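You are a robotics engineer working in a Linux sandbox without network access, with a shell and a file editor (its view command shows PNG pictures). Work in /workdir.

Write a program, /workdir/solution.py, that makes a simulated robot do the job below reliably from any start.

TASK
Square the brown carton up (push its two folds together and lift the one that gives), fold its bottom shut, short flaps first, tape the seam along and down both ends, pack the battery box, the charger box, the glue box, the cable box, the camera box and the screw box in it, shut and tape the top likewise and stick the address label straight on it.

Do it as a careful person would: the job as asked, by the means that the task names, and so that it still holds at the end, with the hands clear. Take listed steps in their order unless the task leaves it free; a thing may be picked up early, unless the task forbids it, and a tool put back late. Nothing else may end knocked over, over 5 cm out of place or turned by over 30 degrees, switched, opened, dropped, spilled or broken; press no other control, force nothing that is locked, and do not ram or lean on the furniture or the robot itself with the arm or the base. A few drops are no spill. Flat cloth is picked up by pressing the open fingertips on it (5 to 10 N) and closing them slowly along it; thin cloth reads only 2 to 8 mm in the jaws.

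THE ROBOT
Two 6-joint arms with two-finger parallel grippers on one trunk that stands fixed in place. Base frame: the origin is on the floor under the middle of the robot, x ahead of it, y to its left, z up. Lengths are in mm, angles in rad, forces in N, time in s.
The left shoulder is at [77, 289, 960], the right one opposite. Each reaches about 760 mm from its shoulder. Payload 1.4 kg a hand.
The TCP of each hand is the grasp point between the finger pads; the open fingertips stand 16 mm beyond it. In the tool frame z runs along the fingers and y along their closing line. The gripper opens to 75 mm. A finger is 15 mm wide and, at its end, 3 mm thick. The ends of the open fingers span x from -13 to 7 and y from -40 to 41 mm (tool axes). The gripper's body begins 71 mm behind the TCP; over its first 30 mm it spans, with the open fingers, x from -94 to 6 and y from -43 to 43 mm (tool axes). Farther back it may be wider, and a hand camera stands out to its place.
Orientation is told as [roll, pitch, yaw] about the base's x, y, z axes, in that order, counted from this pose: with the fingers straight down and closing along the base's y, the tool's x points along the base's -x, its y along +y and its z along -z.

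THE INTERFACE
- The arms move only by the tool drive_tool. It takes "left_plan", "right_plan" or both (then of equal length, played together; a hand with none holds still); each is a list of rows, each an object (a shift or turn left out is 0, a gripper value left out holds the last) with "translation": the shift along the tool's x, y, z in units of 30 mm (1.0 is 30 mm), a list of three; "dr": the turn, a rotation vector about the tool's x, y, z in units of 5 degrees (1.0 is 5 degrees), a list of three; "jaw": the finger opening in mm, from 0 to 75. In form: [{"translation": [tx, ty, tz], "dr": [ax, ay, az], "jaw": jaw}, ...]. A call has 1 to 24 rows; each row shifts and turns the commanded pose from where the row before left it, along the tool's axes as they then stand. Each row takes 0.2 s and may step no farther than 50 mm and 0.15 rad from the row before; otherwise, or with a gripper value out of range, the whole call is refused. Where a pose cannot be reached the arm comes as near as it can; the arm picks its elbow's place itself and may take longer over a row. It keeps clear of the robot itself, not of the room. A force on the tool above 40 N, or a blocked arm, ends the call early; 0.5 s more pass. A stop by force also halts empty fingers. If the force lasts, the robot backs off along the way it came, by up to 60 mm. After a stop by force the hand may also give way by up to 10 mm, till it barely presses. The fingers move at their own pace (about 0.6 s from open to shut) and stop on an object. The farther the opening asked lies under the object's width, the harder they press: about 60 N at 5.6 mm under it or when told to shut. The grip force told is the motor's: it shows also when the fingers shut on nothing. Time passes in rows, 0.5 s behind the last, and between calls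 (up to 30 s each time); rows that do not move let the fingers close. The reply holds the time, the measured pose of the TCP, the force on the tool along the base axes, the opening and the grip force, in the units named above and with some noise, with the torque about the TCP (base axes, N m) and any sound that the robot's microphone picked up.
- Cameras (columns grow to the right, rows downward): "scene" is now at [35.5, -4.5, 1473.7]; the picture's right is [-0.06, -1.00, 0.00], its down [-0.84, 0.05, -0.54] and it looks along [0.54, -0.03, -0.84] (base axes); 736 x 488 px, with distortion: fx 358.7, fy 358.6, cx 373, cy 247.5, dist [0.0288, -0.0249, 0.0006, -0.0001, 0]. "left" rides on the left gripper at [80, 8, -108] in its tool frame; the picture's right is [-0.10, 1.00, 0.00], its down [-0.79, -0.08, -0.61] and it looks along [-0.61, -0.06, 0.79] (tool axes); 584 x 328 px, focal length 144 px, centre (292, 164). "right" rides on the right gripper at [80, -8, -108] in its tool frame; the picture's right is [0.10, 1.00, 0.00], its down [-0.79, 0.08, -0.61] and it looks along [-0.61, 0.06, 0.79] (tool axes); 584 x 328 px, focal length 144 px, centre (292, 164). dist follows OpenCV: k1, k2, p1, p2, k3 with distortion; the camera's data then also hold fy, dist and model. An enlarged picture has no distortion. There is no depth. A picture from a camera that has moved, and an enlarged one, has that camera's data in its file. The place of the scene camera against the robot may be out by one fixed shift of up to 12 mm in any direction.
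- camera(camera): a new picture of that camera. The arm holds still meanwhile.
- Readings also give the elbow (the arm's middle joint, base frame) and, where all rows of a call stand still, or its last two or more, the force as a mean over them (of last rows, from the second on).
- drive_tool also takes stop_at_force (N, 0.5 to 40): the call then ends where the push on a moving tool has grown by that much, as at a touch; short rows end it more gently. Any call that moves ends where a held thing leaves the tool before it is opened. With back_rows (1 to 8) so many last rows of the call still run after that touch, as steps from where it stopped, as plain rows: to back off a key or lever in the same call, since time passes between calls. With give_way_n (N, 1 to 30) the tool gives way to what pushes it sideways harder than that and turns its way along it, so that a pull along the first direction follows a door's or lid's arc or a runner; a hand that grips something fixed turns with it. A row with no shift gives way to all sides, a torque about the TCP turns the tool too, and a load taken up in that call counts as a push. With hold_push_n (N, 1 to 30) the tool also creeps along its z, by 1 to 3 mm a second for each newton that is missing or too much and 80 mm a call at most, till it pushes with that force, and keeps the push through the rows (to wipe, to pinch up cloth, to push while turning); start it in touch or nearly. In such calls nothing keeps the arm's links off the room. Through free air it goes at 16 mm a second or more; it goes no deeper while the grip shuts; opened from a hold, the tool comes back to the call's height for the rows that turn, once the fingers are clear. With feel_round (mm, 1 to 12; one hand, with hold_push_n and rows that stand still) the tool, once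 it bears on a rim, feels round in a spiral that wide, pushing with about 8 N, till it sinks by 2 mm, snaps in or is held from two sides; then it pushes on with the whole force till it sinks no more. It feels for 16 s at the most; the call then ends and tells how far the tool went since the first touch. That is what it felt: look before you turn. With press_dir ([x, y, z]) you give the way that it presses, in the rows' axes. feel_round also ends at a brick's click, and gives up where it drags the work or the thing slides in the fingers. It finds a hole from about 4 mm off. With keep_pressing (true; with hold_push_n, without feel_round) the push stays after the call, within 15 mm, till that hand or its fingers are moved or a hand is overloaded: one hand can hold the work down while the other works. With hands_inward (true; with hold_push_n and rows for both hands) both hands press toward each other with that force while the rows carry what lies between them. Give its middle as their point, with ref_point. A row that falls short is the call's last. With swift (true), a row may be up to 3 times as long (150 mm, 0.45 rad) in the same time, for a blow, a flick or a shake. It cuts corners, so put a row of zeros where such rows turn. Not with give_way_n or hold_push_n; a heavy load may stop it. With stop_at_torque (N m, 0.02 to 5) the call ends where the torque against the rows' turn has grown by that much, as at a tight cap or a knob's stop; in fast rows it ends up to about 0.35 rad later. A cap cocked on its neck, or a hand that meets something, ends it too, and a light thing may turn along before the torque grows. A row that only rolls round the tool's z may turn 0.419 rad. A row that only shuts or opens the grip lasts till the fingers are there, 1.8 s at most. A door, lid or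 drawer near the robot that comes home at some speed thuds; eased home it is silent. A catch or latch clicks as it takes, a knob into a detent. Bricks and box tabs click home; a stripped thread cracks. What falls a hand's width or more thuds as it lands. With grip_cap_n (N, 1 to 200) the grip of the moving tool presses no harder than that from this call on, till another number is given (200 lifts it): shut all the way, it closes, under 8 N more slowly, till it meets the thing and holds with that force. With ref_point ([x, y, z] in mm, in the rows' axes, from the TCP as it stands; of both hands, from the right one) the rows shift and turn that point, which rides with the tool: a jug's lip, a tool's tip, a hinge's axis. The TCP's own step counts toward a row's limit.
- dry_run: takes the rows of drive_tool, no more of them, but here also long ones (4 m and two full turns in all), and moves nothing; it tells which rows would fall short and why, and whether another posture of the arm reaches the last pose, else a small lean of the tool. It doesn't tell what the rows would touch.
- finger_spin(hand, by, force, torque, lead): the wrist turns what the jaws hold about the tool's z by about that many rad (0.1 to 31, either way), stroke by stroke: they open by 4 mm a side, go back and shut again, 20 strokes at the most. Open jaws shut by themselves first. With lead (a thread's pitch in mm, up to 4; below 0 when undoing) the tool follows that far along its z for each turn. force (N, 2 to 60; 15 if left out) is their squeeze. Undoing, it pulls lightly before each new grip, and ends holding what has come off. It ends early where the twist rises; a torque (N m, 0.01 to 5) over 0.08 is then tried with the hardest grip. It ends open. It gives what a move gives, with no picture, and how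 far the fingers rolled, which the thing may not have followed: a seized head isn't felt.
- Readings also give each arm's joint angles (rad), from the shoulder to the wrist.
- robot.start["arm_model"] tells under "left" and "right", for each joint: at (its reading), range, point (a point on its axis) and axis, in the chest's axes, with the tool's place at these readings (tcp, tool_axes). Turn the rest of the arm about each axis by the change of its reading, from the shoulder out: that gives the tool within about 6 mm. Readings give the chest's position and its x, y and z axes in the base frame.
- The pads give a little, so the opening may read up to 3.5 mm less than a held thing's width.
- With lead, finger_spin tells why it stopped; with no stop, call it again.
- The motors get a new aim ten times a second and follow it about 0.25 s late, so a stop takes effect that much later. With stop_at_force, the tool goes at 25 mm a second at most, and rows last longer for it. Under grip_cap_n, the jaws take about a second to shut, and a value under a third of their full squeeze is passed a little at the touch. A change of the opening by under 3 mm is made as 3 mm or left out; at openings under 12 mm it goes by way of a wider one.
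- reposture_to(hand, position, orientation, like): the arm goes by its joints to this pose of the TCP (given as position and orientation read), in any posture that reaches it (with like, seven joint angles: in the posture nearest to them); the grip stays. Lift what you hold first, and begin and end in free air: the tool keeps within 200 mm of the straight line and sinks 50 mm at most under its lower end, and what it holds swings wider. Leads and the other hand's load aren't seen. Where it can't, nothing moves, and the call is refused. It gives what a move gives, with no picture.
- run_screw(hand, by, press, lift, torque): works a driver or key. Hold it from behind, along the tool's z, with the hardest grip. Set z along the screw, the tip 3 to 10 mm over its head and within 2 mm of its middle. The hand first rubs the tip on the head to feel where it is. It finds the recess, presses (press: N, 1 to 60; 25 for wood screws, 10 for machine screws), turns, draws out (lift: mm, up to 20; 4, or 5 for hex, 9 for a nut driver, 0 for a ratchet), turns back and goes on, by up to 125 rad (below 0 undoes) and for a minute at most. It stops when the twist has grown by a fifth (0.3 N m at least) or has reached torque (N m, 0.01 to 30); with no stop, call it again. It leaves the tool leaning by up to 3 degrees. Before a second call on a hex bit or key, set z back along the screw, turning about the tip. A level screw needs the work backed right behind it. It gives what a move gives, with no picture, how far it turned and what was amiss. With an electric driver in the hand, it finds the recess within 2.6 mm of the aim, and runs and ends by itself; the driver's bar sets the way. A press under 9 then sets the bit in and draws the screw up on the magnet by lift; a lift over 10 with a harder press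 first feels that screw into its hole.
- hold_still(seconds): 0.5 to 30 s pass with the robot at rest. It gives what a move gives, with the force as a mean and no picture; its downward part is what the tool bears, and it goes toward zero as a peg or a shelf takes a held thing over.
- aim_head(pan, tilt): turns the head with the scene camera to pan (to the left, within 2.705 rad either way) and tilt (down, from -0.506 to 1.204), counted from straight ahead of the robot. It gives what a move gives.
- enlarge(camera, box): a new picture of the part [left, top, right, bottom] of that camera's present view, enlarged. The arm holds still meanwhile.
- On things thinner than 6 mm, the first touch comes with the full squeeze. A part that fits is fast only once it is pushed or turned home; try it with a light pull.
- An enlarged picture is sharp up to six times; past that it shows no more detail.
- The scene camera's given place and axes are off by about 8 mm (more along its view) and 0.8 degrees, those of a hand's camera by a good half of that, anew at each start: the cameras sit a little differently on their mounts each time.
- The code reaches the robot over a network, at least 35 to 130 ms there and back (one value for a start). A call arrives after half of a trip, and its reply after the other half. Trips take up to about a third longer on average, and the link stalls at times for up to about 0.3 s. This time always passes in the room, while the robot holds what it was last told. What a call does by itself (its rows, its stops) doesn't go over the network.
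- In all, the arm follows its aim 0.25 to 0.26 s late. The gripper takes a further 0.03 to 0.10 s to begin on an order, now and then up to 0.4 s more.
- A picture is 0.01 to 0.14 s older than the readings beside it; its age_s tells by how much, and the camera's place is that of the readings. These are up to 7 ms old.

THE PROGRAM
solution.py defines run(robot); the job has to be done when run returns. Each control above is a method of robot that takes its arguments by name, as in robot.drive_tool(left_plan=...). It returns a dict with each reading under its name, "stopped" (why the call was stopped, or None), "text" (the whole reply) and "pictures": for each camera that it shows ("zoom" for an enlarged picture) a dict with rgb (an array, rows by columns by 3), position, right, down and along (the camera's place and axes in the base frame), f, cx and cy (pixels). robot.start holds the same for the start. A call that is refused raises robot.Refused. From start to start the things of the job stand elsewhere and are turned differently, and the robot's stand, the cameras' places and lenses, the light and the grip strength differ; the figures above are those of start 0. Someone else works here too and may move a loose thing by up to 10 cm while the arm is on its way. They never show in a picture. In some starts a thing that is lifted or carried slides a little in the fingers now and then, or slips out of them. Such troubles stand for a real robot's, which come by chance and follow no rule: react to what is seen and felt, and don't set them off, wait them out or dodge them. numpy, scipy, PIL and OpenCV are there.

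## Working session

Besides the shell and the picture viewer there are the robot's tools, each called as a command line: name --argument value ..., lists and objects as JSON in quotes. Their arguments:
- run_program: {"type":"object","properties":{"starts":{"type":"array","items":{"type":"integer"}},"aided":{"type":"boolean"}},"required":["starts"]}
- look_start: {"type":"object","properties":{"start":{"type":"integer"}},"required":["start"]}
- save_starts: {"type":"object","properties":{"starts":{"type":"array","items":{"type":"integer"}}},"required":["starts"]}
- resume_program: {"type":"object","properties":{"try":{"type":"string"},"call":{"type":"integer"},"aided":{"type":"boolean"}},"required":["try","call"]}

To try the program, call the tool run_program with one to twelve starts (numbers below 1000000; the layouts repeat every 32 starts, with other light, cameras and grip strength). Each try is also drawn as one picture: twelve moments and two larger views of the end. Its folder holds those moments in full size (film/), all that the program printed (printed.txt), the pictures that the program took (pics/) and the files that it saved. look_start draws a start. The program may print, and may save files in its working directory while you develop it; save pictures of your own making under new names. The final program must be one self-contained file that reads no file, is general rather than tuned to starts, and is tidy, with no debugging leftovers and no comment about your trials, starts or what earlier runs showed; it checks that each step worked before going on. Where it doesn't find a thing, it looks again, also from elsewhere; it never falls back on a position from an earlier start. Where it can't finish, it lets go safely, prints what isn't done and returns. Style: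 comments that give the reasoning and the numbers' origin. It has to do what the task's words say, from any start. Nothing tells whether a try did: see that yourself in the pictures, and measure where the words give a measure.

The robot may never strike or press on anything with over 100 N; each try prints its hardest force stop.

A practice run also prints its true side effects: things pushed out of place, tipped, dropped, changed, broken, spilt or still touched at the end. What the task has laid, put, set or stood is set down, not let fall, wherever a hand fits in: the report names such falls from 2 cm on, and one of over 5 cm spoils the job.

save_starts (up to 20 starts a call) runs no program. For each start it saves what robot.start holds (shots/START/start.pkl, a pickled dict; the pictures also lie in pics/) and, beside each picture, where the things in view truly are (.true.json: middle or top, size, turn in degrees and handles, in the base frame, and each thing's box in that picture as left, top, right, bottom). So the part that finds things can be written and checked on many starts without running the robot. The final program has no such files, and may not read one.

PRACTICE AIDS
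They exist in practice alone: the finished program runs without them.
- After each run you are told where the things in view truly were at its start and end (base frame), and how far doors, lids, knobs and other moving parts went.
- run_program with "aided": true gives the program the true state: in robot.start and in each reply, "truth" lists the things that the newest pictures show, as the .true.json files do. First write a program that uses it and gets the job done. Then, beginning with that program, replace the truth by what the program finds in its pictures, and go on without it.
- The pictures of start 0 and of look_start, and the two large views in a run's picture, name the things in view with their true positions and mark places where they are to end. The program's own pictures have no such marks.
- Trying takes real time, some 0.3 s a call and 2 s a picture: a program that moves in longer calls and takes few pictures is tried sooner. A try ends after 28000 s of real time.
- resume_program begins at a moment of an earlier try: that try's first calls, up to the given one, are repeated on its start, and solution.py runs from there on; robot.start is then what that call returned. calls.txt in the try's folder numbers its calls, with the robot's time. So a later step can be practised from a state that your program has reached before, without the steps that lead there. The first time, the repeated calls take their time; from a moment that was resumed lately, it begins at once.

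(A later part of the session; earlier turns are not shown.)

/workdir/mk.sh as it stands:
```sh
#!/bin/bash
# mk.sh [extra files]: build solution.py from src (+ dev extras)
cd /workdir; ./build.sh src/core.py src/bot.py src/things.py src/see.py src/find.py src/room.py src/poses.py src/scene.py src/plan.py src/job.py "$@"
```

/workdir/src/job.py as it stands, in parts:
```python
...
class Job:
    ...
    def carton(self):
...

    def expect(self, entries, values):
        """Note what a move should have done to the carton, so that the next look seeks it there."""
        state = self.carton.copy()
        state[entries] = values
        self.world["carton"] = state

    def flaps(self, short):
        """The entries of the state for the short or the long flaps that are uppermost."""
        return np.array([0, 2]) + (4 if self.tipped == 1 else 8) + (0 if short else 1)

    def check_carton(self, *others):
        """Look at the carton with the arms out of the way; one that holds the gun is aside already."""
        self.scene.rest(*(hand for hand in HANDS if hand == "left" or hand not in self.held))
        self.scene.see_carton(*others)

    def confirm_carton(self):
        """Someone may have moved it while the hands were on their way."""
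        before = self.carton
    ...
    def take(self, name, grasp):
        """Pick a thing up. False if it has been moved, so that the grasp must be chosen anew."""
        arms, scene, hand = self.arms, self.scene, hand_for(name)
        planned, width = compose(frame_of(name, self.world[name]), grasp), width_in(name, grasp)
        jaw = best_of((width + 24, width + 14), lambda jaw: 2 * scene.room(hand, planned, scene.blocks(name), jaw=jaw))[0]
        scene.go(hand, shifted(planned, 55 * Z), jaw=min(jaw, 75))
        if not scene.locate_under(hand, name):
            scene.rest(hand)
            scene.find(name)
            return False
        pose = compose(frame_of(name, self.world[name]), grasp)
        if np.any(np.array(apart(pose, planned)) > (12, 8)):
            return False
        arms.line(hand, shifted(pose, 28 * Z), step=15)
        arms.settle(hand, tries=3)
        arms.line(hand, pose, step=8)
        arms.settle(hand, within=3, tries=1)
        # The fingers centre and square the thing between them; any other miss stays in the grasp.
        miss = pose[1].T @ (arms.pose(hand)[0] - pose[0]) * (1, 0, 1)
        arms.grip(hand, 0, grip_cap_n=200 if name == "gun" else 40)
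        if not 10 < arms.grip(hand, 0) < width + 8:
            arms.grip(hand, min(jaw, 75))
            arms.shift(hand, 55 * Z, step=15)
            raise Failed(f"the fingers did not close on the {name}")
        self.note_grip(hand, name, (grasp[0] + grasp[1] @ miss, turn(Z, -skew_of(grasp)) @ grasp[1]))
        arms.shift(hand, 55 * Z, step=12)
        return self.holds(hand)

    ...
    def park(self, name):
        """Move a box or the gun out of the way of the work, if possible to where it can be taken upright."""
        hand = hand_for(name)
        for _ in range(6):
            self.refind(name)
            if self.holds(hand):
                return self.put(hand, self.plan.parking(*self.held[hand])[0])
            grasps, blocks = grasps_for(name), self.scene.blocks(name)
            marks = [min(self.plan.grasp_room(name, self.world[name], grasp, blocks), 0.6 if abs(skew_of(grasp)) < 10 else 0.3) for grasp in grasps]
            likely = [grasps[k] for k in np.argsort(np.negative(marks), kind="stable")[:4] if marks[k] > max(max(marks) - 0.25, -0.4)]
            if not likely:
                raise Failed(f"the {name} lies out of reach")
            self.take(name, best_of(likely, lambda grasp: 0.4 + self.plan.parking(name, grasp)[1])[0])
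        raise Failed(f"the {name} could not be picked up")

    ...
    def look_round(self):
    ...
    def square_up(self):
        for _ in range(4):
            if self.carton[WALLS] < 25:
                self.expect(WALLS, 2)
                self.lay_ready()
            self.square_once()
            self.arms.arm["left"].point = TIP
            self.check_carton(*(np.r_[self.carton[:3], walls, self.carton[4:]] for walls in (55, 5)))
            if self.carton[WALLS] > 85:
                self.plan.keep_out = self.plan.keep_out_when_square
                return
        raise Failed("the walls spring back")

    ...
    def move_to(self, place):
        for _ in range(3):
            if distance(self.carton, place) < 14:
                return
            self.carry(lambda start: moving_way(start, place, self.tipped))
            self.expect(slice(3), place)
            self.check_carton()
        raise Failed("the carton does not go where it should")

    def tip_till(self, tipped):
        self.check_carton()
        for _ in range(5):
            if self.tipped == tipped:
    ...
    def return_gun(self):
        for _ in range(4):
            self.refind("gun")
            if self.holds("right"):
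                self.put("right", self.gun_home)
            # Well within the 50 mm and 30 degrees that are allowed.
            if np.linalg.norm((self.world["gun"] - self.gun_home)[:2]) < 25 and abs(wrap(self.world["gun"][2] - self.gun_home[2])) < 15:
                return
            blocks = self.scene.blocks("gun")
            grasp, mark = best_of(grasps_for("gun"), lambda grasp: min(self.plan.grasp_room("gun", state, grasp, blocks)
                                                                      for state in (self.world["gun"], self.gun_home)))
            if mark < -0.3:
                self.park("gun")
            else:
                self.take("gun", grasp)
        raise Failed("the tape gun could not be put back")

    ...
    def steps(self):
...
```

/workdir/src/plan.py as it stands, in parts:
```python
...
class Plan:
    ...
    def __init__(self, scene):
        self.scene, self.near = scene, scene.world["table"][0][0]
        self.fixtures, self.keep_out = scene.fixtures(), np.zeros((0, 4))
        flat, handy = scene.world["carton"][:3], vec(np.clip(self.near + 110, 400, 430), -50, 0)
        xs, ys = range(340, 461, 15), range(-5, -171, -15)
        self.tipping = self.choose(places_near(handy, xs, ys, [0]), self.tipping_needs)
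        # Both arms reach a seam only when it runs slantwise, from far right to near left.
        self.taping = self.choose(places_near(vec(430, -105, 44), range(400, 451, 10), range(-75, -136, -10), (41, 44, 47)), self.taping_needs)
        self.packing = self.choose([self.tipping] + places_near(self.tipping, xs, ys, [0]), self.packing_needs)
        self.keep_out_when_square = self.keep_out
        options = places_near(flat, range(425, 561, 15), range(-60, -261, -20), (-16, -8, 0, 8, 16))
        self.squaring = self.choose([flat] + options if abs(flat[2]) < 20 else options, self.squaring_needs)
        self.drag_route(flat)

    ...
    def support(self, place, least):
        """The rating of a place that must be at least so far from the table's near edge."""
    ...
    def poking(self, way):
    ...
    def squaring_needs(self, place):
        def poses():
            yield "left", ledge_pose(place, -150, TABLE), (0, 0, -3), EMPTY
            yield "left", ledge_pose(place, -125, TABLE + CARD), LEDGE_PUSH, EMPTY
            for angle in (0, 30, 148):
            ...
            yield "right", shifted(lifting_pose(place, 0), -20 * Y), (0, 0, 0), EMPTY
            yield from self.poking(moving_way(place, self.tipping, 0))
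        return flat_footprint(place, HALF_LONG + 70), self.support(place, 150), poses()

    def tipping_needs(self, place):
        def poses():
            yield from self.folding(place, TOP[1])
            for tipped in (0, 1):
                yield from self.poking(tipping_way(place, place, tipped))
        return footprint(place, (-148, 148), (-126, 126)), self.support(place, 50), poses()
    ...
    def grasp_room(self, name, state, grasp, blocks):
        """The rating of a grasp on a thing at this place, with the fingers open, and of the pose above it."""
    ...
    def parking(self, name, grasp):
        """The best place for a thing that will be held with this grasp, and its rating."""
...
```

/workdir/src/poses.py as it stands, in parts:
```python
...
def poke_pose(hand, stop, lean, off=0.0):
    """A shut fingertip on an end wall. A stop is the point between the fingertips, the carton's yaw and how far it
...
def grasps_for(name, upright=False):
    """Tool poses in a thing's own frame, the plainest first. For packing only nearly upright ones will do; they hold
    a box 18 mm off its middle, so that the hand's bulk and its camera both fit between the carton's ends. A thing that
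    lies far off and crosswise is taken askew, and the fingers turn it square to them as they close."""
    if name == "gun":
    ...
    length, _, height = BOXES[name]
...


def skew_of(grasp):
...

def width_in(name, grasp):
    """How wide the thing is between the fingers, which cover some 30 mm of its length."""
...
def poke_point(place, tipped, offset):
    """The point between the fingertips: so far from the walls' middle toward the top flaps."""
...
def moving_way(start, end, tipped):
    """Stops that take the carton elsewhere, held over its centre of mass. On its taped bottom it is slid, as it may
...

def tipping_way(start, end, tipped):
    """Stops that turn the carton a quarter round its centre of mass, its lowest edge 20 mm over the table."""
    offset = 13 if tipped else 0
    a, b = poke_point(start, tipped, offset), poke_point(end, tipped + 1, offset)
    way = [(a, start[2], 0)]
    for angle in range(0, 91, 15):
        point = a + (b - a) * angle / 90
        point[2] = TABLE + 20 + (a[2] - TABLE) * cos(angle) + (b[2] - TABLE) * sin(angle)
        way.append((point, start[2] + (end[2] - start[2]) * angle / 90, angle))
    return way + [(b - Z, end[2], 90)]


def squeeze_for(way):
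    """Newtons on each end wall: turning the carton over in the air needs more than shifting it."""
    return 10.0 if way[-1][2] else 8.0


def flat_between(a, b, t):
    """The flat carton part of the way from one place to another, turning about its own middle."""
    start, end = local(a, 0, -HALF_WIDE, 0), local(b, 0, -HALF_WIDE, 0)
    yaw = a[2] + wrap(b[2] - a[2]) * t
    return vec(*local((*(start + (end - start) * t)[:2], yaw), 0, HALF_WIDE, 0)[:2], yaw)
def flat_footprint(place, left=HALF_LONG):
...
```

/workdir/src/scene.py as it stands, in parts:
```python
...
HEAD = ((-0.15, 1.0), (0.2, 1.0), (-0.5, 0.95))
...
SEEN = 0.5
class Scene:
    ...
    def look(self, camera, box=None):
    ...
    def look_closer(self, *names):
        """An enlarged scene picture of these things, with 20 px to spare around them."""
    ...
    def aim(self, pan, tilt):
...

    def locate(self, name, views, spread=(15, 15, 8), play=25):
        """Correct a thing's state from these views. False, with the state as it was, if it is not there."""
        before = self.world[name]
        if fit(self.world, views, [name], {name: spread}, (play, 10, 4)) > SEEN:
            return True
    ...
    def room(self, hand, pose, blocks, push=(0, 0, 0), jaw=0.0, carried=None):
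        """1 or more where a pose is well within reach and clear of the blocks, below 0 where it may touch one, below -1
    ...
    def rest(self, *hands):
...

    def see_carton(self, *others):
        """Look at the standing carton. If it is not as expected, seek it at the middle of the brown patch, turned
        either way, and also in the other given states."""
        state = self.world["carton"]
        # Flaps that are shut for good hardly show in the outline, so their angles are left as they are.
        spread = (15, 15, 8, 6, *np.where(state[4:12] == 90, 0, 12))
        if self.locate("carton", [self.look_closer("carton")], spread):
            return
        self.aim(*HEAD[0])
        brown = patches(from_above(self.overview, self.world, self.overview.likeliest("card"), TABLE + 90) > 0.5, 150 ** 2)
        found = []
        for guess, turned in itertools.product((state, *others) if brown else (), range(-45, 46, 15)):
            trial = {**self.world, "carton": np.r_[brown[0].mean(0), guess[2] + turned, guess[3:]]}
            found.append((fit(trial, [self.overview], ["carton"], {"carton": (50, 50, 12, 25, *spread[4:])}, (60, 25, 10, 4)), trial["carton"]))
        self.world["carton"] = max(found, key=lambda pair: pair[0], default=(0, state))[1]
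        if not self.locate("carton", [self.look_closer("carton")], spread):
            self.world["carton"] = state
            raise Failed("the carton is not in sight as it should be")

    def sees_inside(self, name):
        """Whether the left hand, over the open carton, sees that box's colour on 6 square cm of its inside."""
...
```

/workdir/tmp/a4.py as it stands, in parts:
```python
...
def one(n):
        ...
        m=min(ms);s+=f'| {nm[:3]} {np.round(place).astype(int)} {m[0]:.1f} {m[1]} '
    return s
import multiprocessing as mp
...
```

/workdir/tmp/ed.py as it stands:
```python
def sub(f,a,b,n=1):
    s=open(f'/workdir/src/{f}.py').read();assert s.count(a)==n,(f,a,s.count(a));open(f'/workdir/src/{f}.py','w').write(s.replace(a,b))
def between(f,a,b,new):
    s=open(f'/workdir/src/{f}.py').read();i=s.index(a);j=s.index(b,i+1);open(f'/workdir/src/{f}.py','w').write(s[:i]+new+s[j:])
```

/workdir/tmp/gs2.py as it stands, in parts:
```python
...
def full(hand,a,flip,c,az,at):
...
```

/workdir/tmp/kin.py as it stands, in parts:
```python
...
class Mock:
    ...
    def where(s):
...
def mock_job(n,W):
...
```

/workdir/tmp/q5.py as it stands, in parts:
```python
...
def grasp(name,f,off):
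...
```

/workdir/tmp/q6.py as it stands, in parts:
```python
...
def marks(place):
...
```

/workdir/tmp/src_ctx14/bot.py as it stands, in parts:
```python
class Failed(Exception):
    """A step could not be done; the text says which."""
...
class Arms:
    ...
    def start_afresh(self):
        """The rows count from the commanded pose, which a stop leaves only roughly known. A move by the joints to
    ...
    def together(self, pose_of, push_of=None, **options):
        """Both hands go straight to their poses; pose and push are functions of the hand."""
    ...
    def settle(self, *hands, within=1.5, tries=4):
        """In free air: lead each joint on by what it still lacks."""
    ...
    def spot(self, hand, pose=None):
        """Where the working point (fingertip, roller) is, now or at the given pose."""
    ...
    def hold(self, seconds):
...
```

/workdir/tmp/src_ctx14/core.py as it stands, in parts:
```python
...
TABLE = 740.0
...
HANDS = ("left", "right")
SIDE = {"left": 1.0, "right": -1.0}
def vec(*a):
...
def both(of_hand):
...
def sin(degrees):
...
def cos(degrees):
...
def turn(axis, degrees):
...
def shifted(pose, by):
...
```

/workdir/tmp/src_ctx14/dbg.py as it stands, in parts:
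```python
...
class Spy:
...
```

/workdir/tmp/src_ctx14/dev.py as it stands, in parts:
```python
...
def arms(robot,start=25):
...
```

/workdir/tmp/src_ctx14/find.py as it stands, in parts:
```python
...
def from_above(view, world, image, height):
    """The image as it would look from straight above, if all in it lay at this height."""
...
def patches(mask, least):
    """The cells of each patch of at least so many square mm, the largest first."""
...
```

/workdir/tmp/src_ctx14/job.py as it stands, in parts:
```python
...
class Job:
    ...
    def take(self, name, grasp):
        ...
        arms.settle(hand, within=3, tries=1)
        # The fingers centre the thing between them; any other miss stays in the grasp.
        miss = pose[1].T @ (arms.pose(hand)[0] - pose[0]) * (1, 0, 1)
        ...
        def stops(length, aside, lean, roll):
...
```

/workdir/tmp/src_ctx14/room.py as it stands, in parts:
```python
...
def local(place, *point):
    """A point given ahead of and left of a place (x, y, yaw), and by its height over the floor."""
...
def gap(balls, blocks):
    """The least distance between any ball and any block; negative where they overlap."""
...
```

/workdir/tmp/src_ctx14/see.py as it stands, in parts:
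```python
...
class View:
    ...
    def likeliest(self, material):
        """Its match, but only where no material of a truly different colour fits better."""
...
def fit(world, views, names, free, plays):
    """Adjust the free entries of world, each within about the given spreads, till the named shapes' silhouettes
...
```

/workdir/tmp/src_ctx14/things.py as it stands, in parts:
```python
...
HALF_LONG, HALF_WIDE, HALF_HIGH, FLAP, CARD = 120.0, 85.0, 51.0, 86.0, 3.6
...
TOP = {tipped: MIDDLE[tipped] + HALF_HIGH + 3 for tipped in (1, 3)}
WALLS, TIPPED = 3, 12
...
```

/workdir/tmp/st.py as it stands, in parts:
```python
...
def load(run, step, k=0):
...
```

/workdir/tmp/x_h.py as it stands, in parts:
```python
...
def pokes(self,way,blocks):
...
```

View /workdir/tmp/t.png

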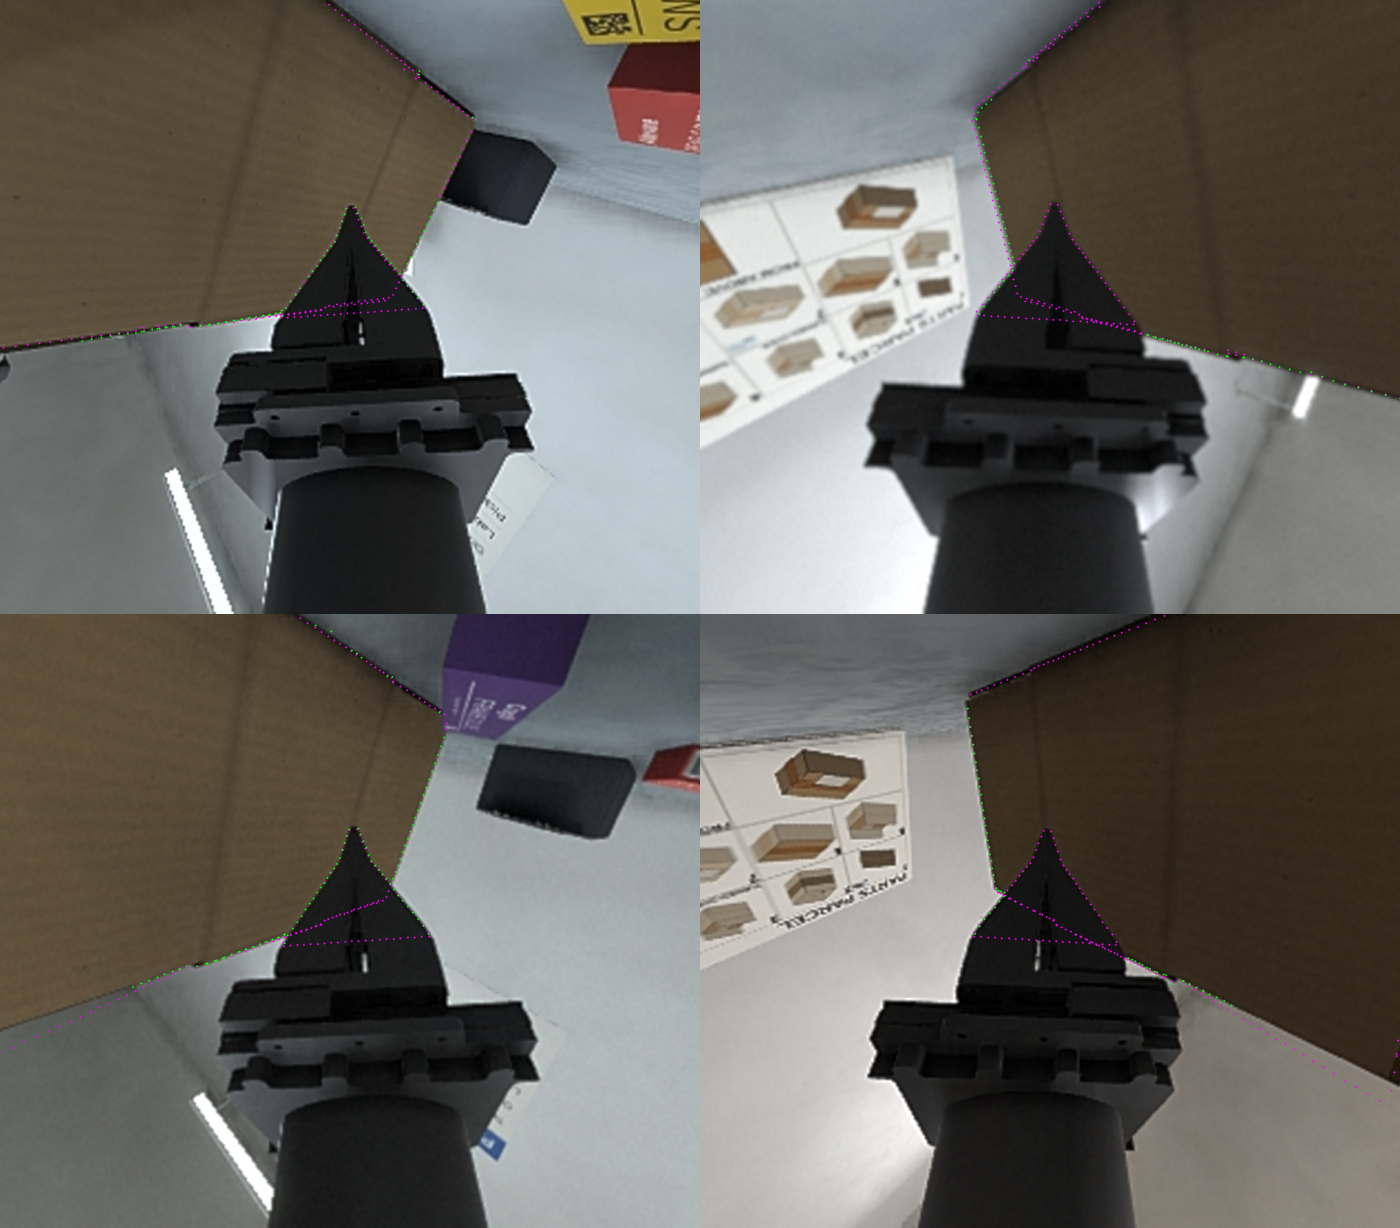

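```bash
cd /workdir && cat > tmp/x_g.py <<'E'
def run(robot):
    job=Job(Spy(robot)); job.steps(); arms=job.arms; arms.start_afresh()
    job.check_carton()
    def wall():
        w=max((TRUTH[k] for k in ('left wall','right wall') if k in TRUTH),key=lambda t:t['n']); return f"{w['now']:.0f}"
    def heights():
        return [int(np.mean([t['centre'][2] for k,t in TRUTH.items() if t['n']==NOW['n'] and k in(s+' top flap',s+' bottom flap')] or [0])) for s in HANDS]
    first=True
    for F,D,fw in ((6,6,70),(6,12,70),(6,18,70),(6,12,70),(6,6,70),(6,0,70),(10,12,70),(10,6,70),(10,0,70),(6,-6,70)):
        way=moving_way(job.carton,job.carton,0); leans=both(lambda h:(fw,42))
        def go(stop,off=0.,sq=0.,up=0,dz=0,**o):
            arms.together(lambda h: shifted(poke_pose(h,stop,leans[h],off),(dz-SIDE[h]*D/2)*Z), lambda h: turn(Z,stop[1])@Y*-SIDE[h]*sq+up*Z,**o)
        if first:
            for h in HANDS: job.scene.go(h, poke_pose(h,way[0],leans[h],40),jaw=0)
            first=False
        else: go(way[0],40)
        ok=job.scene.locate("carton", [job.scene.look(h) for h in HANDS], (8, 8, 3, 10), play=25); job.scene.look('scene')
        way=moving_way(job.carton,job.carton,0);w0=wall()
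        go(way[0],17); arms.settle(*HANDS,within=1.5,tries=3); go(way[0],2,step=5); go(way[0],sq=F,rows=4); w1=wall(); h0=heights(); dz=arms.spot('right')[2]-arms.spot('left')[2]
        go(way[0],sq=F,up=.75,dz=20,step=8); w2=wall(); arms.hold(2); w3=wall(); h1=heights(); dz2=arms.spot('right')[2]-arms.spot('left')[2]
        go(way[0],sq=F,step=8); go(way[0],rows=4); go(way[0],20,step=8)
        print(ok,F,D,f'dz {dz:.0f} {dz2:.0f} walls',w0,w1,w2,w3,wall(),h0,h1)
        if not 60<float(wall())<120: break
E
./rs.sh "085_start8 085_start14" "turn its bottom up" tmp/x_g.py
```

```text
/workdir/runs/085_start8 call 152 t 274.0
/workdir/runs/085_start14 call 195 t 363.0
```

resume_program --try "runs/085_start14" --call 195 --aided true

```text
start 14: the program crashed; ended at 505 s after 131 calls; force stops 0; side effects: none; picture: runs/092_start14/film.png
truly, at the start (base frame, mm): battery box middle [285.0, -15.0, 749.0], turned 2.0 degrees; brown carton inside top [345.0, -205.0, 828.0], turned -90.0 degrees; charger box middle [240.0, 65.0, 757.0], turned -93.0 degrees; glue box middle [343.0, 63.0, 753.0], turned 13.0 degrees; cable box middle [415.0, -15.0, 752.0], turned -2.0 degrees; camera box middle [421.0, 141.0, 751.0], turned 111.0 degrees; screw box middle [286.0, 201.0, 750.0], turned 6.0 degrees; address label middle [565.0, 50.0, 815.0], turned -90.0 degrees; brown carton left bottom flap middle [300.0, -170.0, 749.0], turned to 0.0 degrees (shut 90.0, open 0.0); brown carton front bottom flap middle [296.0, -205.0, 742.0], turned to 0.0 degrees (shut 90.0, open 0.0); brown carton left wall middle [390.0, -170.0, 749.0], turned to 2.0 degrees (shut 90.0, open 0.0); brown carton back bottom flap middle [296.0, -375.0, 752.0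], turned to 0.0 degrees (shut 90.0, open 0.0); brown carton left top flap middle [480.0, -170.0, 749.0], turned to 0.0 degrees (shut 90.0, open 0.0); brown carton front top flap middle [484.0, -205.0, 742.0], turned to 0.0 degrees (shut 90.0, open 0.0); brown carton back wall middle [390.0, -375.0, 752.0], turned to 178.0 degrees (shut 90.0, open 0.0); label feeder middle [591.0, 50.0, 777.0], turned -90.0 degrees
truly, at the end (base frame, mm): brown carton middle [482.0, -187.0, 742.0], turned -90.0 degrees; battery box middle [393.0, 312.0, 749.0], turned -90.0 degrees; charger box middle [243.0, 328.0, 757.0], turned 91.0 degrees; glue box middle [318.0, 316.0, 753.0], turned -89.0 degrees; camera box middle [364.0, 210.0, 751.0], turned -180.0 degrees; screw box middle [286.0, 201.0, 750.0], turned 6.0 degrees; address label middle [565.0, 50.0, 815.0], turned -90.0 degrees; brown carton right wall middle [483.0, -311.0, 829.0], turned to 88.3 degrees (shut 90.0, open 0.0); brown carton left wall middle [481.0, -67.0, 829.0], turned to 88.3 degrees (shut 90.0, open 0.0); brown carton left bottom flap middle [391.0, -67.0, 829.0], turned to -1.3 degrees (shut 90.0, open 0.0); brown carton right top flap middle [573.0, -310.0, 828.0], turned to -0.0 degrees (shut 90.0, open 0.0); brown carton right bottom flap middle [393.0, -312.0, 828.0], turned to -0.0 degrees (shut 90.0, open 0.0); brown carton left top flap middle [571.0, -66.0, 829.0], turned to 0.0 degrees (shut 90.0, open 0.0); brown carton back wall middle [482.0, -192.0, 915.0], turned to 91.7 degrees (shut 90.0, open 0.0); brown carton back top flap middle [576.0, -191.0, 915.0], turned to 0.1 degrees (shut 90.0, open 0.0); label feeder middle [591.0, 50.0, 777.0], turned -90.0 degrees
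truly, parts that move: brown carton left bottom flap turns from 90 (shut) to 0 (open) degrees: 0 at the start, -1.5 to 0 on the way, -1.3 at the end; brown carton front bottom flap turns from 90 (shut) to 0 (open) degrees: 0 at the start, 0 to 0.1 on the way, 0.1 at the end; brown carton left wall turns from 90 (shut) to 0 (open) degrees: 2 at the start, 2 to 93.1 on the way, 88.3 at the end; brown carton back bottom flap turns from 90 (shut) to 0 (open) degrees: 0 at the start, -0.6 to 0 on the way, -0.5 at the end; brown carton left top flap turns from 90 (shut) to 0 (open) degrees: 0 at the start, 0 to 0 on the way, 0 at the end; brown carton front top flap turns from 90 (shut) to 0 (open) degrees: 0 at the start, 0 to 0.1 on the way, 0.1 at the end; brown carton back wall turns from 90 (shut) to 0 (open) degrees: 178 at the start, 86.9 to 178 on the way, 91.7 at the end; brown carton right bottom flap turns from 90 (shut) to 0 (open) degrees: -0 at the start, -0 to -0 on the way, -0 at the end
True 6 6 dz -1 7 walls 93 89 86 86 87 [829, 829] [843, 853]
True 6 12 dz 9 16 walls 87 89 86 86 87 [829, 830] [843, 853]
True 6 18 dz 13 16 walls 87 90 89 89 90 [829, 829] [845, 851]
True 6 12 dz 7 12 walls 90 90 88 88 89 [829, 829] [841, 849]
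True 6 6 dz 5 7 walls 89 89 88 88 89 [829, 830] [844, 850]
True 6 0 dz 3 2 walls 89 89 88 88 88 [829, 830] [847, 849]
True 10 12 dz 8 14 walls 88 90 88 88 90 [829, 830] [844, 855]
True 10 6 dz 2 11 walls 90 89 86 86 89 [829, 831] [840, 853]
Traceback (most recent call last):
  File "solution.py", line 2311, in run
    go(way[0],sq=F,up=.75,dz=20,step=8); w2=wall(); arms.hold(2); w3=wall(); h1=heights(); dz2=arms.spot('right')[2]-arms.spot('left')[2]
    ~~^^^^^^^^^^^^^^^^^^^^^^^^^^^^^^^^^
  File "solution.py", line 2303, in go
    arms.together(lambda h: shifted(poke_pose(h,stop,leans[h],off),(dz-SIDE[h]*D/2)*Z), lambda h: turn(Z,stop[1])@Y*-SIDE[h]*sq+up*Z,**o)
    ~~~~~~~~~~~~~^^^^^^^^^^^^^^^^^^^^^^^^^^^^^^^^^^^^^^^^^^^^^^^^^^^^^^^^^^^^^^^^^^^^^^^^^^^^^^^^^^^^^^^^^^^^^^^^^^^^^^^^^^^^^^^^^^^^^^^^
  File "solution.py", line 328, in together
    self.follow(both(lambda hand: [pose_of(hand)]), push=push_of and both(push_of), **options)
    ~~~~~~~~~~~^^^^^^^^^^^^^^^^^^^^^^^^^^^^^^^^^^^^^^^^^^^^^^^^^^^^^^^^^^^^^^^^^^^^^^^^^^^^^^^
  File "solution.py", line 320, in follow
    self.play(paths, **options)
    ~~~~~~~~~^^^^^^^^^^^^^^^^^^
  File "solution.py", line 291, in play
    self.send(commands[first:first + 25], jaw or {}, options)
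    ~~~~~~~~~^^^^^^^^^^^^^^^^^^^^^^^^^^^^^^^^^^^^^^^^^^^^^^^^
  File "solution.py", line 2241, in send
    try: _send(self, commands, jaw, options)
         ~~~~~^^^^^^^^^^^^^^^^^^^^^^^^^^^^^^
  File "solution.py", line 309, in send
    raise Failed(f"a move was cut short ({trouble})")
<run_path>.Failed: a move was cut short (stopped in row 3 (left hand): the arm was blocked; the commanded pose is now the measured one)
```

resume_program --try "runs/085_start8" --call 152 --aided true

```text
start 8: the program ran to its end; ended at 441 s after 157 calls; force stops 0; side effects: none; picture: runs/093_start8/film.png
truly, at the start (base frame, mm): battery box middle [368.0, 43.0, 749.0], turned -103.0 degrees; brown carton inside top [452.0, -165.0, 828.0], turned -99.0 degrees; charger box middle [535.0, 92.0, 757.0], turned 8.0 degrees; glue box middle [390.0, 164.0, 753.0], turned -22.0 degrees; cable box middle [414.0, 265.0, 752.0], turned 1.0 degrees; camera box middle [561.0, 265.0, 751.0], turned 72.0 degrees; screw box middle [521.0, 7.0, 750.0], turned 42.0 degrees; address label middle [653.0, 166.0, 815.0], turned -82.0 degrees; brown carton left bottom flap middle [412.0, -124.0, 749.0], turned to 0.0 degrees (shut 90.0, open 0.0); brown carton front bottom flap middle [403.0, -158.0, 742.0], turned to 0.0 degrees (shut 90.0, open 0.0); brown carton left wall middle [501.0, -138.0, 749.0], turned to 2.0 degrees (shut 90.0, open 0.0); brown carton back bottom flap middle [377.0, -326.0, 752.0], turned to 0.0 degrees (shut 90.0, open 0.0); brown carton back wall middle [469.0, -340.0, 752.0], turned to 178.0 degrees (shut 90.0, open 0.0); brown carton left top flap middle [590.0, -152.0, 749.0], turned to 0.0 degrees (shut 90.0, open 0.0);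 brown carton front top flap middle [588.0, -187.0, 742.0], turned to 0.0 degrees (shut 90.0, open 0.0); brown carton back top flap middle [562.0, -355.0, 752.0], turned to 0.0 degrees (shut 90.0, open 0.0)
truly, at the end (base frame, mm): brown carton middle [524.0, -143.0, 742.0], turned -99.0 degrees; battery box middle [415.0, 380.0, 749.0], turned 1.0 degrees; charger box middle [327.0, 381.0, 757.0], turned -90.0 degrees; glue box middle [390.0, 164.0, 753.0], turned -22.0 degrees; cable box middle [414.0, 265.0, 752.0], turned 1.0 degrees; screw box middle [326.0, 275.0, 750.0], turned 90.0 degrees; address label middle [653.0, 166.0, 815.0], turned -82.0 degrees; brown carton right wall middle [505.0, -264.0, 829.0], turned to 89.7 degrees (shut 90.0, open 0.0); brown carton left wall middle [543.0, -23.0, 829.0], turned to 89.7 degrees (shut 90.0, open 0.0); brown carton right bottom flap middle [417.0, -250.0, 828.0], turned to -0.0 degrees (shut 90.0, open 0.0); brown carton left bottom flap middle [455.0, -9.0, 829.0], turned to 0.3 degrees (shut 90.0, open 0.0); brown carton right top flap middle [594.0, -278.0, 828.0], turned to -0.0 degrees (shut 90.0, open 0.0); brown carton left top flap middle [632.0, -37.0, 829.0], turned to 0.0 degrees (shut 90.0, open 0.0); brown carton back wall middle [524.0, -144.0, 915.0], turned to 90.3 degrees (shut 90.0, open 0.0); brown carton back bottom flap middle [432.0, -129.0, 915.0], turned to 0.0 degrees (shut 90.0, open 0.0); brown carton front bottom flap middle [432.0, -128.0, 742.0], turned to 0.1 degrees (shut 90.0, open 0.0)
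truly, parts that move: brown carton left bottom flap turns from 90 (shut) to 0 (open) degrees: 0 at the start, 0 to 0.3 on the way, 0.3 at the end; brown carton front bottom flap turns from 90 (shut) to 0 (open) degrees: 0 at the start, 0 to 0.1 on the way, 0.1 at the end; brown carton left wall turns from 90 (shut) to 0 (open) degrees: 2 at the start, 2 to 94.9 on the way, 89.7 at the end; brown carton back bottom flap turns from 90 (shut) to 0 (open) degrees: 0 at the start, 0 to 0 on the way, 0 at the end; brown carton back wall turns from 90 (shut) to 0 (open) degrees: 178 at the start, 85.2 to 178 on the way, 90.3 at the end; brown carton left top flap turns from 90 (shut) to 0 (open) degrees: 0 at the start, 0 to 0 on the way, 0 at the end; brown carton front top flap turns from 90 (shut) to 0 (open) degrees: 0 at the start, 0 to 0 on the way, 0 at the end; brown carton back top flap turns from 90 (shut) to 0 (open) degrees: 0 at the start, 0 to 0 on the way, 0 at the end
True 6 6 dz 3 10 walls 93 91 89 89 90 [829, 829] [842, 850]
True 6 12 dz 8 10 walls 90 90 90 90 91 [829, 829] [844, 847]
True 6 18 dz 18 23 walls 91 92 93 93 93 [829, 829] [850, 855]
True 6 12 dz 10 11 walls 93 93 92 92 92 [828, 828] [850, 851]
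True 6 6 dz 5 7 walls 92 92 90 90 90 [829, 828] [849, 852]
True 6 0 dz 1 1 walls 90 90 90 90 90 [829, 828] [849, 849]
True 10 12 dz 7 14 walls 90 91 89 89 90 [829, 828] [844, 852]
True 10 6 dz 7 3 walls 90 91 92 92 90 [829, 829] [850, 847]
True 10 0 dz -1 3 walls 90 90 88 88 89 [829, 829] [847, 852]
True 6 -6 dz 1 -7 walls 89 90 91 91 90 [829, 828] [853, 845]
```

```bash
cd /workdir; cat > tmp/a9.py <<'E'
import sys
sys.argv=sys.argv[:1]
exec(open('/workdir/tmp/kin.py').read().split("if __name__")[0])
WW=pickle.load(open('/workdir/tmp/worlds.pkl','rb'))
for n in (14,):
    W=WW[n];rob,job=mock_job(n,W);sc=job.scene
    job.look_round();plan=job.plan
    print(W['label'])
    for place in [vec(x,y,0) for x,y in ((340,-5),(340,-50),(325,-30),(400,-110),(370,-140),(400,-140),(370,-170),(400,-170),(430,-170))]:
        cov,mark,poses=plan.tipping_needs(place)
        ms=[(mark,'sup'),(gap(cov,plan.fixtures)/12,'cov')]+[(sc.room(h,p,plan.fixtures,push,carried=c),f'{h[0]}{i}') for i,(h,p,push,c) in enumerate(poses)]
        print(place,[f'{k} {m:.1f}' for m,k in sorted(ms)[:4]],[plan.pokes(tipping_way(place,place,t),plan.fixtures)[0].values() for t in (0,1)])
E
OMP_NUM_THREADS=1 python3 -W ignore tmp/a9.py | sed 's/dict_values//g'
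```

```text
[554.   46.   -0.4 815. ]
[340.  -5.   0.] ['cov 0.6', 'l17 1.1', 'r21 1.1', 'r20 1.3'] [([(58, 50), (58, 50)]), ([(58, 42), (58, 42)])]
[340. -50.   0.] ['cov 0.6', 'l9 1.1', 'r20 1.2', 'l17 1.3'] [([(58, 42), (64, 58)]), ([(58, 42), (58, 42)])]
[325. -30.   0.] ['r20 1.0', 'r12 1.1', 'l8 1.3', 'l9 1.4'] [([(58, 58), (64, 58)]), ([(58, 58), (58, 50)])]
[ 400. -110.    0.] ['cov -1.8', 'r15 0.4', 'r4 0.4', 'r14 1.3'] [([(64, 42), (76, 50)]), ([(70, 42), (70, 42)])]
[ 370. -140.    0.] ['r4 0.0', 'cov 0.0', 'r15 0.9', 'r12 1.3'] [([(64, 42), (76, 42)]), ([(70, 42), (70, 42)])]
[ 400. -140.    0.] ['r4 -1.2', 'cov 0.0', 'r15 0.1', 'r5 0.6'] [([(70, 42), (76, 42)]), ([(70, 42), (76, 42)])]
[ 370. -170.    0.] ['r4 -1.6', 'r15 0.6', 'r5 0.7', 'r14 1.0'] [([(70, 42), (76, 36)]), ([(70, 42), (76, 42)])]
[ 400. -170.    0.] ['r4 -1.7', 'r5 -1.3', 'r15 -1.3', 'r14 0.2'] [([(70, 42), (76, 36)]), ([(70, 42), (76, 42)])]
[ 430. -170.    0.] ['l0 -3.4', 'r15 -2.5', 'r4 -2.1', 'l2 -1.6'] [([(70, 42), (76, 36)]), ([(70, 42), (76, 36)])]
```

```bash
cd /workdir && cat > tmp/e1.py <<'E'
exec(open('/workdir/tmp/ed.py').read())
between('poses','def tipping_way','def squeeze_for','''def tipping_way(start, end, tipped):
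    """Stops that turn the carton a quarter round its centre of mass, its lowest edge 20 mm over the table. It comes
    toward the robot before it goes aside, to pass the label feeder."""
    offset = 13 if tipped else 0
    a, b = poke_point(start, tipped, offset), poke_point(end, tipped + 1, offset)
    way = [(a, start[2], 0)]
    for angle in range(0, 91, 15):
        point = a + (b - a) * vec(sin(angle), angle / 90, 0)
        point[2] = TABLE + 20 + (a[2] - TABLE) * cos(angle) + (b[2] - TABLE) * sin(angle)
        way.append((point, start[2] + (end[2] - start[2]) * angle / 90, angle))
    return way + [(b - Z, end[2], 90)]


def swept_by(way):
    """Balls on the open tube's faces at each of these stops."""
    grid = np.array(list(itertools.product(np.linspace(-1, 1, 7), np.linspace(-1, 1, 7), (-1, 0, 1))))
    points = np.vstack([point + grid * (HALF_HIGH + FLAP, HALF_LONG, HALF_WIDE) @ (turn(Z, yaw) @ turn(Y, angle)).T for point, yaw, angle in way])
    return np.column_stack([points, np.full(len(points), CARD)])


''')
sub('plan','''            yield from self.poking(moving_way(place, self.tipping, 0))
        return flat_footprint(place, HALF_LONG + 70), self.support(place, 150), poses()''','''            yield from self.poking(way)

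        way = tipping_way(place, self.tipping, 0)
        return np.vstack([flat_footprint(place, HALF_LONG + 70), swept_by(way)]), self.support(place, 150), poses()''')
sub('plan','''            for tipped in (0, 1):
                yield from''','''            for tipped in (1, 2):
                yield from''')
sub('job','''        self.check_carton()
        for _ in range(5):
            if self.tipped == tipped:
                return
            self.move_to(self.plan.tipping)
''','''        """The open tube is taken only once, straight from where it was squared up: each squeeze may shear it."""
        self.check_carton()
        for _ in range(5):
            if self.tipped == tipped:
                return
            if self.tipped > 0:
                self.move_to(self.plan.tipping)
''')
E
python3 tmp/e1.py; sed -i "s/    return s$/    w=tipping_way(plan.squaring,plan.tipping,0);L,m=plan.pokes(w,plan.fixtures);mm=min(sc.room(h,poke_pose(h,st,L[h]),plan.fixtures,turn(Z,st[1])@Y*-SIDE[h]*10) for h in HANDS for st in w)\n    return s.split('| tap')[0]+f'{list(L.values())} {mm:.1f}'/" tmp/a4.py; OMP_NUM_THREADS=1 python3 -W ignore tmp/a4.py | sed -E 's/flat \[[^]]*\] //; s/  +/ /g'
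```

```text
0 near 294 | squ [ 500 -180 -16] 1.0 cov | tip [400 -50 0] 1.4 r4 [(70, 42), (70, 42)] 1.4
1 near 336 | squ [ 515 -140 0] 1.9 sup | tip [415 -50 0] 1.1 r20 [(70, 42), (76, 42)] 2.3
2 near 339 | squ [ 515 -120 0] 1.7 sup | tip [415 -50 0] 1.1 r20 [(70, 42), (76, 42)] 2.3
3 near 216 | squ [ 425 -240 -16] 1.1 l0 | tip [400 -50 0] 1.4 r4 [(70, 42), (70, 42)] 1.4
4 near 282 | squ [ 485 -260 -8] 1.1 r13 | tip [400 -50 0] 1.4 r4 [(70, 42), (70, 42)] 1.4
5 near 237 | squ [ 455 -260 -8] 1.6 r13 | tip [385 -50 0] 1.5 r20 [(70, 42), (70, 42)] 1.9
6 near 240 | squ [455 -60 -8] 1.1 r13 | tip [400 -50 0] 1.4 r4 [(70, 42), (70, 50)] 1.3
7 near 339 | squ [515 -80 0] 1.7 sup | tip [415 -50 0] 1.1 r20 [(70, 42), (76, 42)] 2.3
8 near 291 | squ [ 496 -172 -9] 1.1 r13 | tip [400 -50 0] 1.4 r4 [(70, 42), (70, 42)] 1.4
9 near 210 | squ [ 455 -120 -8] 1.0 l0 | tip [400 -50 0] 1.0 l18 [(70, 42), (70, 42)] 1.4
10 near 249 | squ [ 455 -260 -8] 1.6 r13 | tip [385 -50 0] 1.5 r20 [(70, 42), (70, 42)] 1.9
11 near 246 | squ [ 470 -120 8] 1.1 r13 | tip [400 -50 0] 1.4 r4 [(70, 42), (70, 42)] 1.4
12 near 189 | squ [ 455 -160 -8] 1.0 l0 | tip [385 -50 0] 1.5 r20 [(70, 42), (70, 42)] 1.9
13 near 240 | squ [ 485 -260 -8] 1.4 r5 | tip [385 -50 0] 1.5 r20 [(70, 42), (70, 42)] 1.9
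14 near 183 | squ [ 425 -240 -16] 1.1 l0 | tip [340 -5 0] 0.6 cov [(70, 42), (70, 42)] 2.6
15 near 336 | squ [ 515 -240 -8] 1.1 r5 | tip [415 -50 0] 1.1 r20 [(70, 42), (76, 42)] 2.3
16 near 336 | squ [515 -60 8] 1.9 sup | tip [415 -50 0] 1.1 r20 [(70, 42), (76, 42)] 2.3
17 near 285 | squ [ 521 -122 -15] 1.1 r13 | tip [400 -50 0] 1.4 r4 [(70, 42), (70, 42)] 1.4
18 near 204 | squ [ 425 -260 -16] 1.1 l0 | tip [355 -50 0] 1.1 l17 [(70, 42), (70, 42)] 2.6
19 near 234 | squ [455 -60 16] 1.1 r13 | tip [400 -50 0] 1.4 r4 [(64, 42), (70, 42)] 1.4
20 near 246 | squ [ 440 -240 0] -0.2 l0 | tip [400 -50 0] 1.4 r4 [(70, 42), (70, 42)] 1.4
21 near 195 | squ [ 455 -220 -8] 1.9 l0 | tip [355 -50 0] 1.1 l17 [(70, 42), (70, 42)] 2.6
22 near 249 | squ [455 -60 16] 1.1 r13 | tip [400 -50 0] 1.4 r4 [(64, 42), (70, 42)] 1.4
23 near 258 | squ [ 470 -200 0] 1.1 r13 | tip [400 -50 0] 1.4 r4 [(70, 42), (70, 42)] 1.4
24 near 249 | squ [ 455 -220 -8] 1.2 cov | tip [385 -50 0] 1.1 cov [(70, 42), (70, 42)] 1.9
25 near 282 | squ [ 485 -120 0] 1.1 r13 | tip [400 -50 0] 1.4 r4 [(70, 42), (70, 42)] 1.4
26 near 195 | squ [ 455 -160 -8] 1.0 l0 | tip [340 -35 0] 1.2 r20 [(70, 42), (70, 42)] 3.4
27 near 189 | squ [ 470 -120 0] 1.1 r13 | tip [400 -50 0] 1.0 l18 [(70, 42), (70, 42)] 1.4
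28 near 255 | squ [ 455 -100 -8] 1.0 l0 | tip [400 -50 0] 1.4 r4 [(70, 42), (70, 42)] 1.4
29 near 195 | squ [ 440 -180 -16] 1.1 l0 | tip [370 -50 0] 1.0 l16 [(70, 42), (70, 42)] 1.6
30 near 207 | squ [ 455 -120 -8] 1.0 l0 | tip [400 -50 0] 1.0 l18 [(70, 42), (70, 42)] 1.4
31 near 237 | squ [ 455 -160 -8] 1.0 l0 | tip [385 -50 0] 1.5 r20 [(70, 42), (70, 42)] 1.9
```

```bash
cd /workdir && cat > tmp/e1.py <<'E'
exec(open('/workdir/tmp/ed.py').read())
sub('plan','range(-60, -261, -20), (-16, -8, 0, 8, 16))','range(-60, -281, -20), (-16, -8, 0, 8, 16))')
sub('plan','''        return np.vstack([flat_footprint(place, HALF_LONG + 70), swept_by(way)]), self.support(place, 150), poses()''',
'''        on_table = min(self.support(place, 150), self.support(local(place, -35, -305, 0), 20))
        return np.vstack([flat_footprint(place, HALF_LONG + 70), swept_by(way)]), on_table, poses()''')
sub('plan','on_table = min(self.support(place, 150)','borne = min(self.support(place, 150)')
sub('plan','swept_by(way)]), on_table, poses()','swept_by(way)]), borne, poses()')
sub('scene','''    def locate(self, name, views, spread=(15, 15, 8), play=25):''','''    def locate(self, name, views, spread=(15, 15, 8), play=25, least=SEEN):''')
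sub('scene','(play, 10, 4)) > SEEN:','(play, 10, 4)) > least:')
between('scene','    def see_carton','    def sees_inside','''    def see_carton(self, *others):
        """Look at the standing carton. Unless nearly all its outline is as expected, also seek it at the middle of
        the brown patch, turned either way and in the other given states; the best match counts."""
        state = self.world["carton"]
        # Flaps that are shut for good hardly show in the outline, so their angles are left as they are.
        spread = (15, 15, 8, 6, *np.where(state[4:12] == 90, 0, 12))
        if self.locate("carton", [self.look_closer("carton")], spread, least=0.85):
            return
        self.aim(*HEAD[0])
        brown = patches(from_above(self.overview, self.world, self.overview.likeliest("card"), TABLE + 90) > 0.5, 150 ** 2)
        guesses = [np.r_[brown[0].mean(0), guess[2] + turned, guess[3:]] for guess in (state, *others) for turned in range(-45, 46, 15) if brown]
        trials = [{**self.world, "carton": guess} for guess in (state, *guesses)]
        free = {"carton": (50, 50, 12, 25, *spread[4:])}
        self.world["carton"] = max(trials, key=lambda trial: fit(trial, [self.overview], ["carton"], free, (60, 25, 10, 4)))["carton"]
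        if not self.locate("carton", [self.look_closer("carton")], spread, least=0.65):
            self.world["carton"] = state
            raise Failed("the carton is not in sight as it should be")

''')
sub('job','''        self.scene.rest(*(hand for hand in HANDS if hand == "left" or hand not in self.held))
        self.scene.see_carton(*others)
''','''        self.scene.rest(*(hand for hand in HANDS if hand == "left" or hand not in self.held))
        if not others and self.tipped in TOP and np.any(self.carton[self.flaps(short=False)] != 90):
            others = [self.supposing(self.flaps(short=False), angles) for angles in itertools.product((0, 53), repeat=2)]
        self.scene.see_carton(*others)
''')
between('job','    def expect','    def flaps','''    def supposing(self, entries, values):
        """The carton's state with these entries changed."""
        state = self.carton.copy()
        state[entries] = values
        return state

    def expect(self, entries, values):
        """Note what a move should have done to the carton, so that the next look seeks it there."""
        self.world["carton"] = self.supposing(entries, values)

''')
sub('job','''self.check_carton(*(np.r_[self.carton[:3], walls, self.carton[4:]] for walls in (55, 5)))''','''self.check_carton(self.supposing(WALLS, 55), self.supposing(WALLS, 5))''')
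sub('job','''            if self.tipped > 0:
                self.move_to(self.plan.tipping)
''','''            if self.tipped > 0:
                self.move_to(self.plan.tipping)
            elif self.carton[WALLS] < 75:
                self.square_up()
''')
sub('job','''            likely = [grasps[k] for k in np.argsort(np.negative(marks), kind="stable")[:4] if marks[k] > max(max(marks) - 0.25, -0.4)]''',
'''            likely = [grasps[k] for k in np.argsort(np.negative(marks), kind="stable")[:4] if marks[k] > max(max(marks) - 0.25, -0.6)]''')
sub('job','''            grasps, blocks = grasps_for(name), self.scene.blocks(name)
            marks''','''            # It does no harm if the hand brushes the flat carton.
            grasps, blocks = grasps_for(name), self.scene.blocks(name, *["carton"] * int(self.carton[WALLS] < 10))
            marks''')
E
python3 tmp/e1.py; OMP_NUM_THREADS=1 python3 -W ignore tmp/kin.py 28 30 20 14 18 13 4 3 26 27 2>&1 | cut -c1-220
```

```text
28: near 255 tip [400. -50.   0.] tape [ 440. -105.   44.] pack [400. -50.   0.] sq [ 455. -100.   -8.] {'put': 6, 'slide_flat': 1, 'carry': 6} calls 534 pics 81 T 1143 cpu 16 []
30: near 207 tip [400. -50.   0.] tape [ 440. -105.   44.] pack [400. -50.   0.] sq [ 455. -120.   -8.] {'put': 7, 'slide_flat': 1, 'carry': 6} calls 546 pics 83 T 1165 cpu 16 []
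20: near 246 tip [400. -50.   0.] tape [ 430. -115.   44.] pack [400. -50.   0.] sq [ 425. -280.  -16.] {'put': 10, 'slide_flat': 4, 'carry': 7} calls 630 pics 95 T 1342 cpu 28 []
14: near 183 tip [340.  -5.   0.] tape [400. -95.  47.] pack [340.  -5.   0.] sq [ 425. -240.  -16.] {'put': 9, 'slide_flat': 1, 'carry': 7} calls 573 pics 90 T 1216 cpu 22 []
18: near 204 tip [355. -50.   0.] tape [ 420. -115.   41.] pack [355. -50.   0.] sq [ 425. -280.  -16.] {'put': 10, 'slide_flat': 1, 'carry': 7} calls 596 pics 92 T 1261 cpu 22 []
13: near 240 tip [385. -50.   0.] tape [ 440. -105.   44.] pack [385. -50.   0.] sq [ 455. -280.   -8.] {'put': 8, 'slide_flat': 1, 'carry': 7} calls 565 pics 87 T 1213 cpu 20 []
  FAILED gun back: the right hand cannot reach [ 377. -772.  824.] in go>return_gun>g>put>go
4: near 282 tip [400. -50.   0.] tape [ 440. -105.   44.] pack [400. -50.   0.] sq [ 485. -260.   -8.] {'put': 9, 'slide_flat': 1, 'carry': 7} calls 584 pics 90 T 1248 cpu 20 []
3: near 216 tip [400. -50.   0.] tape [ 440. -105.   44.] pack [400. -50.   0.] sq [ 425. -240.  -16.] {'put': 9, 'slide_flat': 1, 'carry': 6} calls 570 pics 87 T 1206 cpu 17 []
26: near 195 tip [340. -35.   0.] tape [ 430. -115.   44.] pack [340. -35.   0.] sq [ 455. -160.   -8.] {'put': 7, 'slide_flat': 1, 'carry': 6} calls 549 pics 83 T 1174 cpu 20 []
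27: near 189 tip [400. -50.   0.] tape [ 440. -105.   44.] pack [400. -50.   0.] sq [ 470. -120.    0.] {'put': 7, 'slide_flat': 1, 'carry': 6} calls 549 pics 83 T 1178 cpu 16 []
```

```bash
cd /workdir && cat > tmp/e1.py <<'E'
exec(open('/workdir/tmp/ed.py').read())
sub('poses','''def width_in(''','''def squared(grasp):
    """The grasp once the closing fingers have turned the thing square to them."""
    return grasp[0], turn(Z, -skew_of(grasp)) @ grasp[1]


def width_in(''')
sub('poses','''is taken askew, and the fingers turn it square to them as they close."""''','''is taken askew."""''')
sub('job','''(grasp[0] + grasp[1] @ miss, turn(Z, -skew_of(grasp)) @ grasp[1]))''','''squared(shifted(grasp, grasp[1] @ miss)))''')
sub('job','centre and square the thing','centre the thing')
sub('job','self.plan.parking(name, grasp)[1])[0])','self.plan.parking(name, squared(grasp))[1])[0])')
sub('job','''lambda grasp: min(self.plan.grasp_room("gun", state, grasp, blocks)
                                                                      for state in (self.world["gun"], self.gun_home)))''','''lambda grasp: min(self.plan.grasp_room("gun", self.world["gun"], grasp, blocks),
                                                                      self.plan.grasp_room("gun", self.gun_home, squared(grasp), blocks)))''')
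E
python3 tmp/e1.py; OMP_NUM_THREADS=1 python3 -W ignore tmp/kin.py 13 2 16 17 21 22 23 24 29 31 0 15 2>&1 | cut -c1-220 | grep -v '^[0-9]*: near.*\[\]$'; ./mk.sh src/dbg.py tmp/x_a.py
```

```text
  arms -4 square_up>square_once>raise_wall (square the carton up)
  left fixtures -3 make_room>park>take (make room)
```

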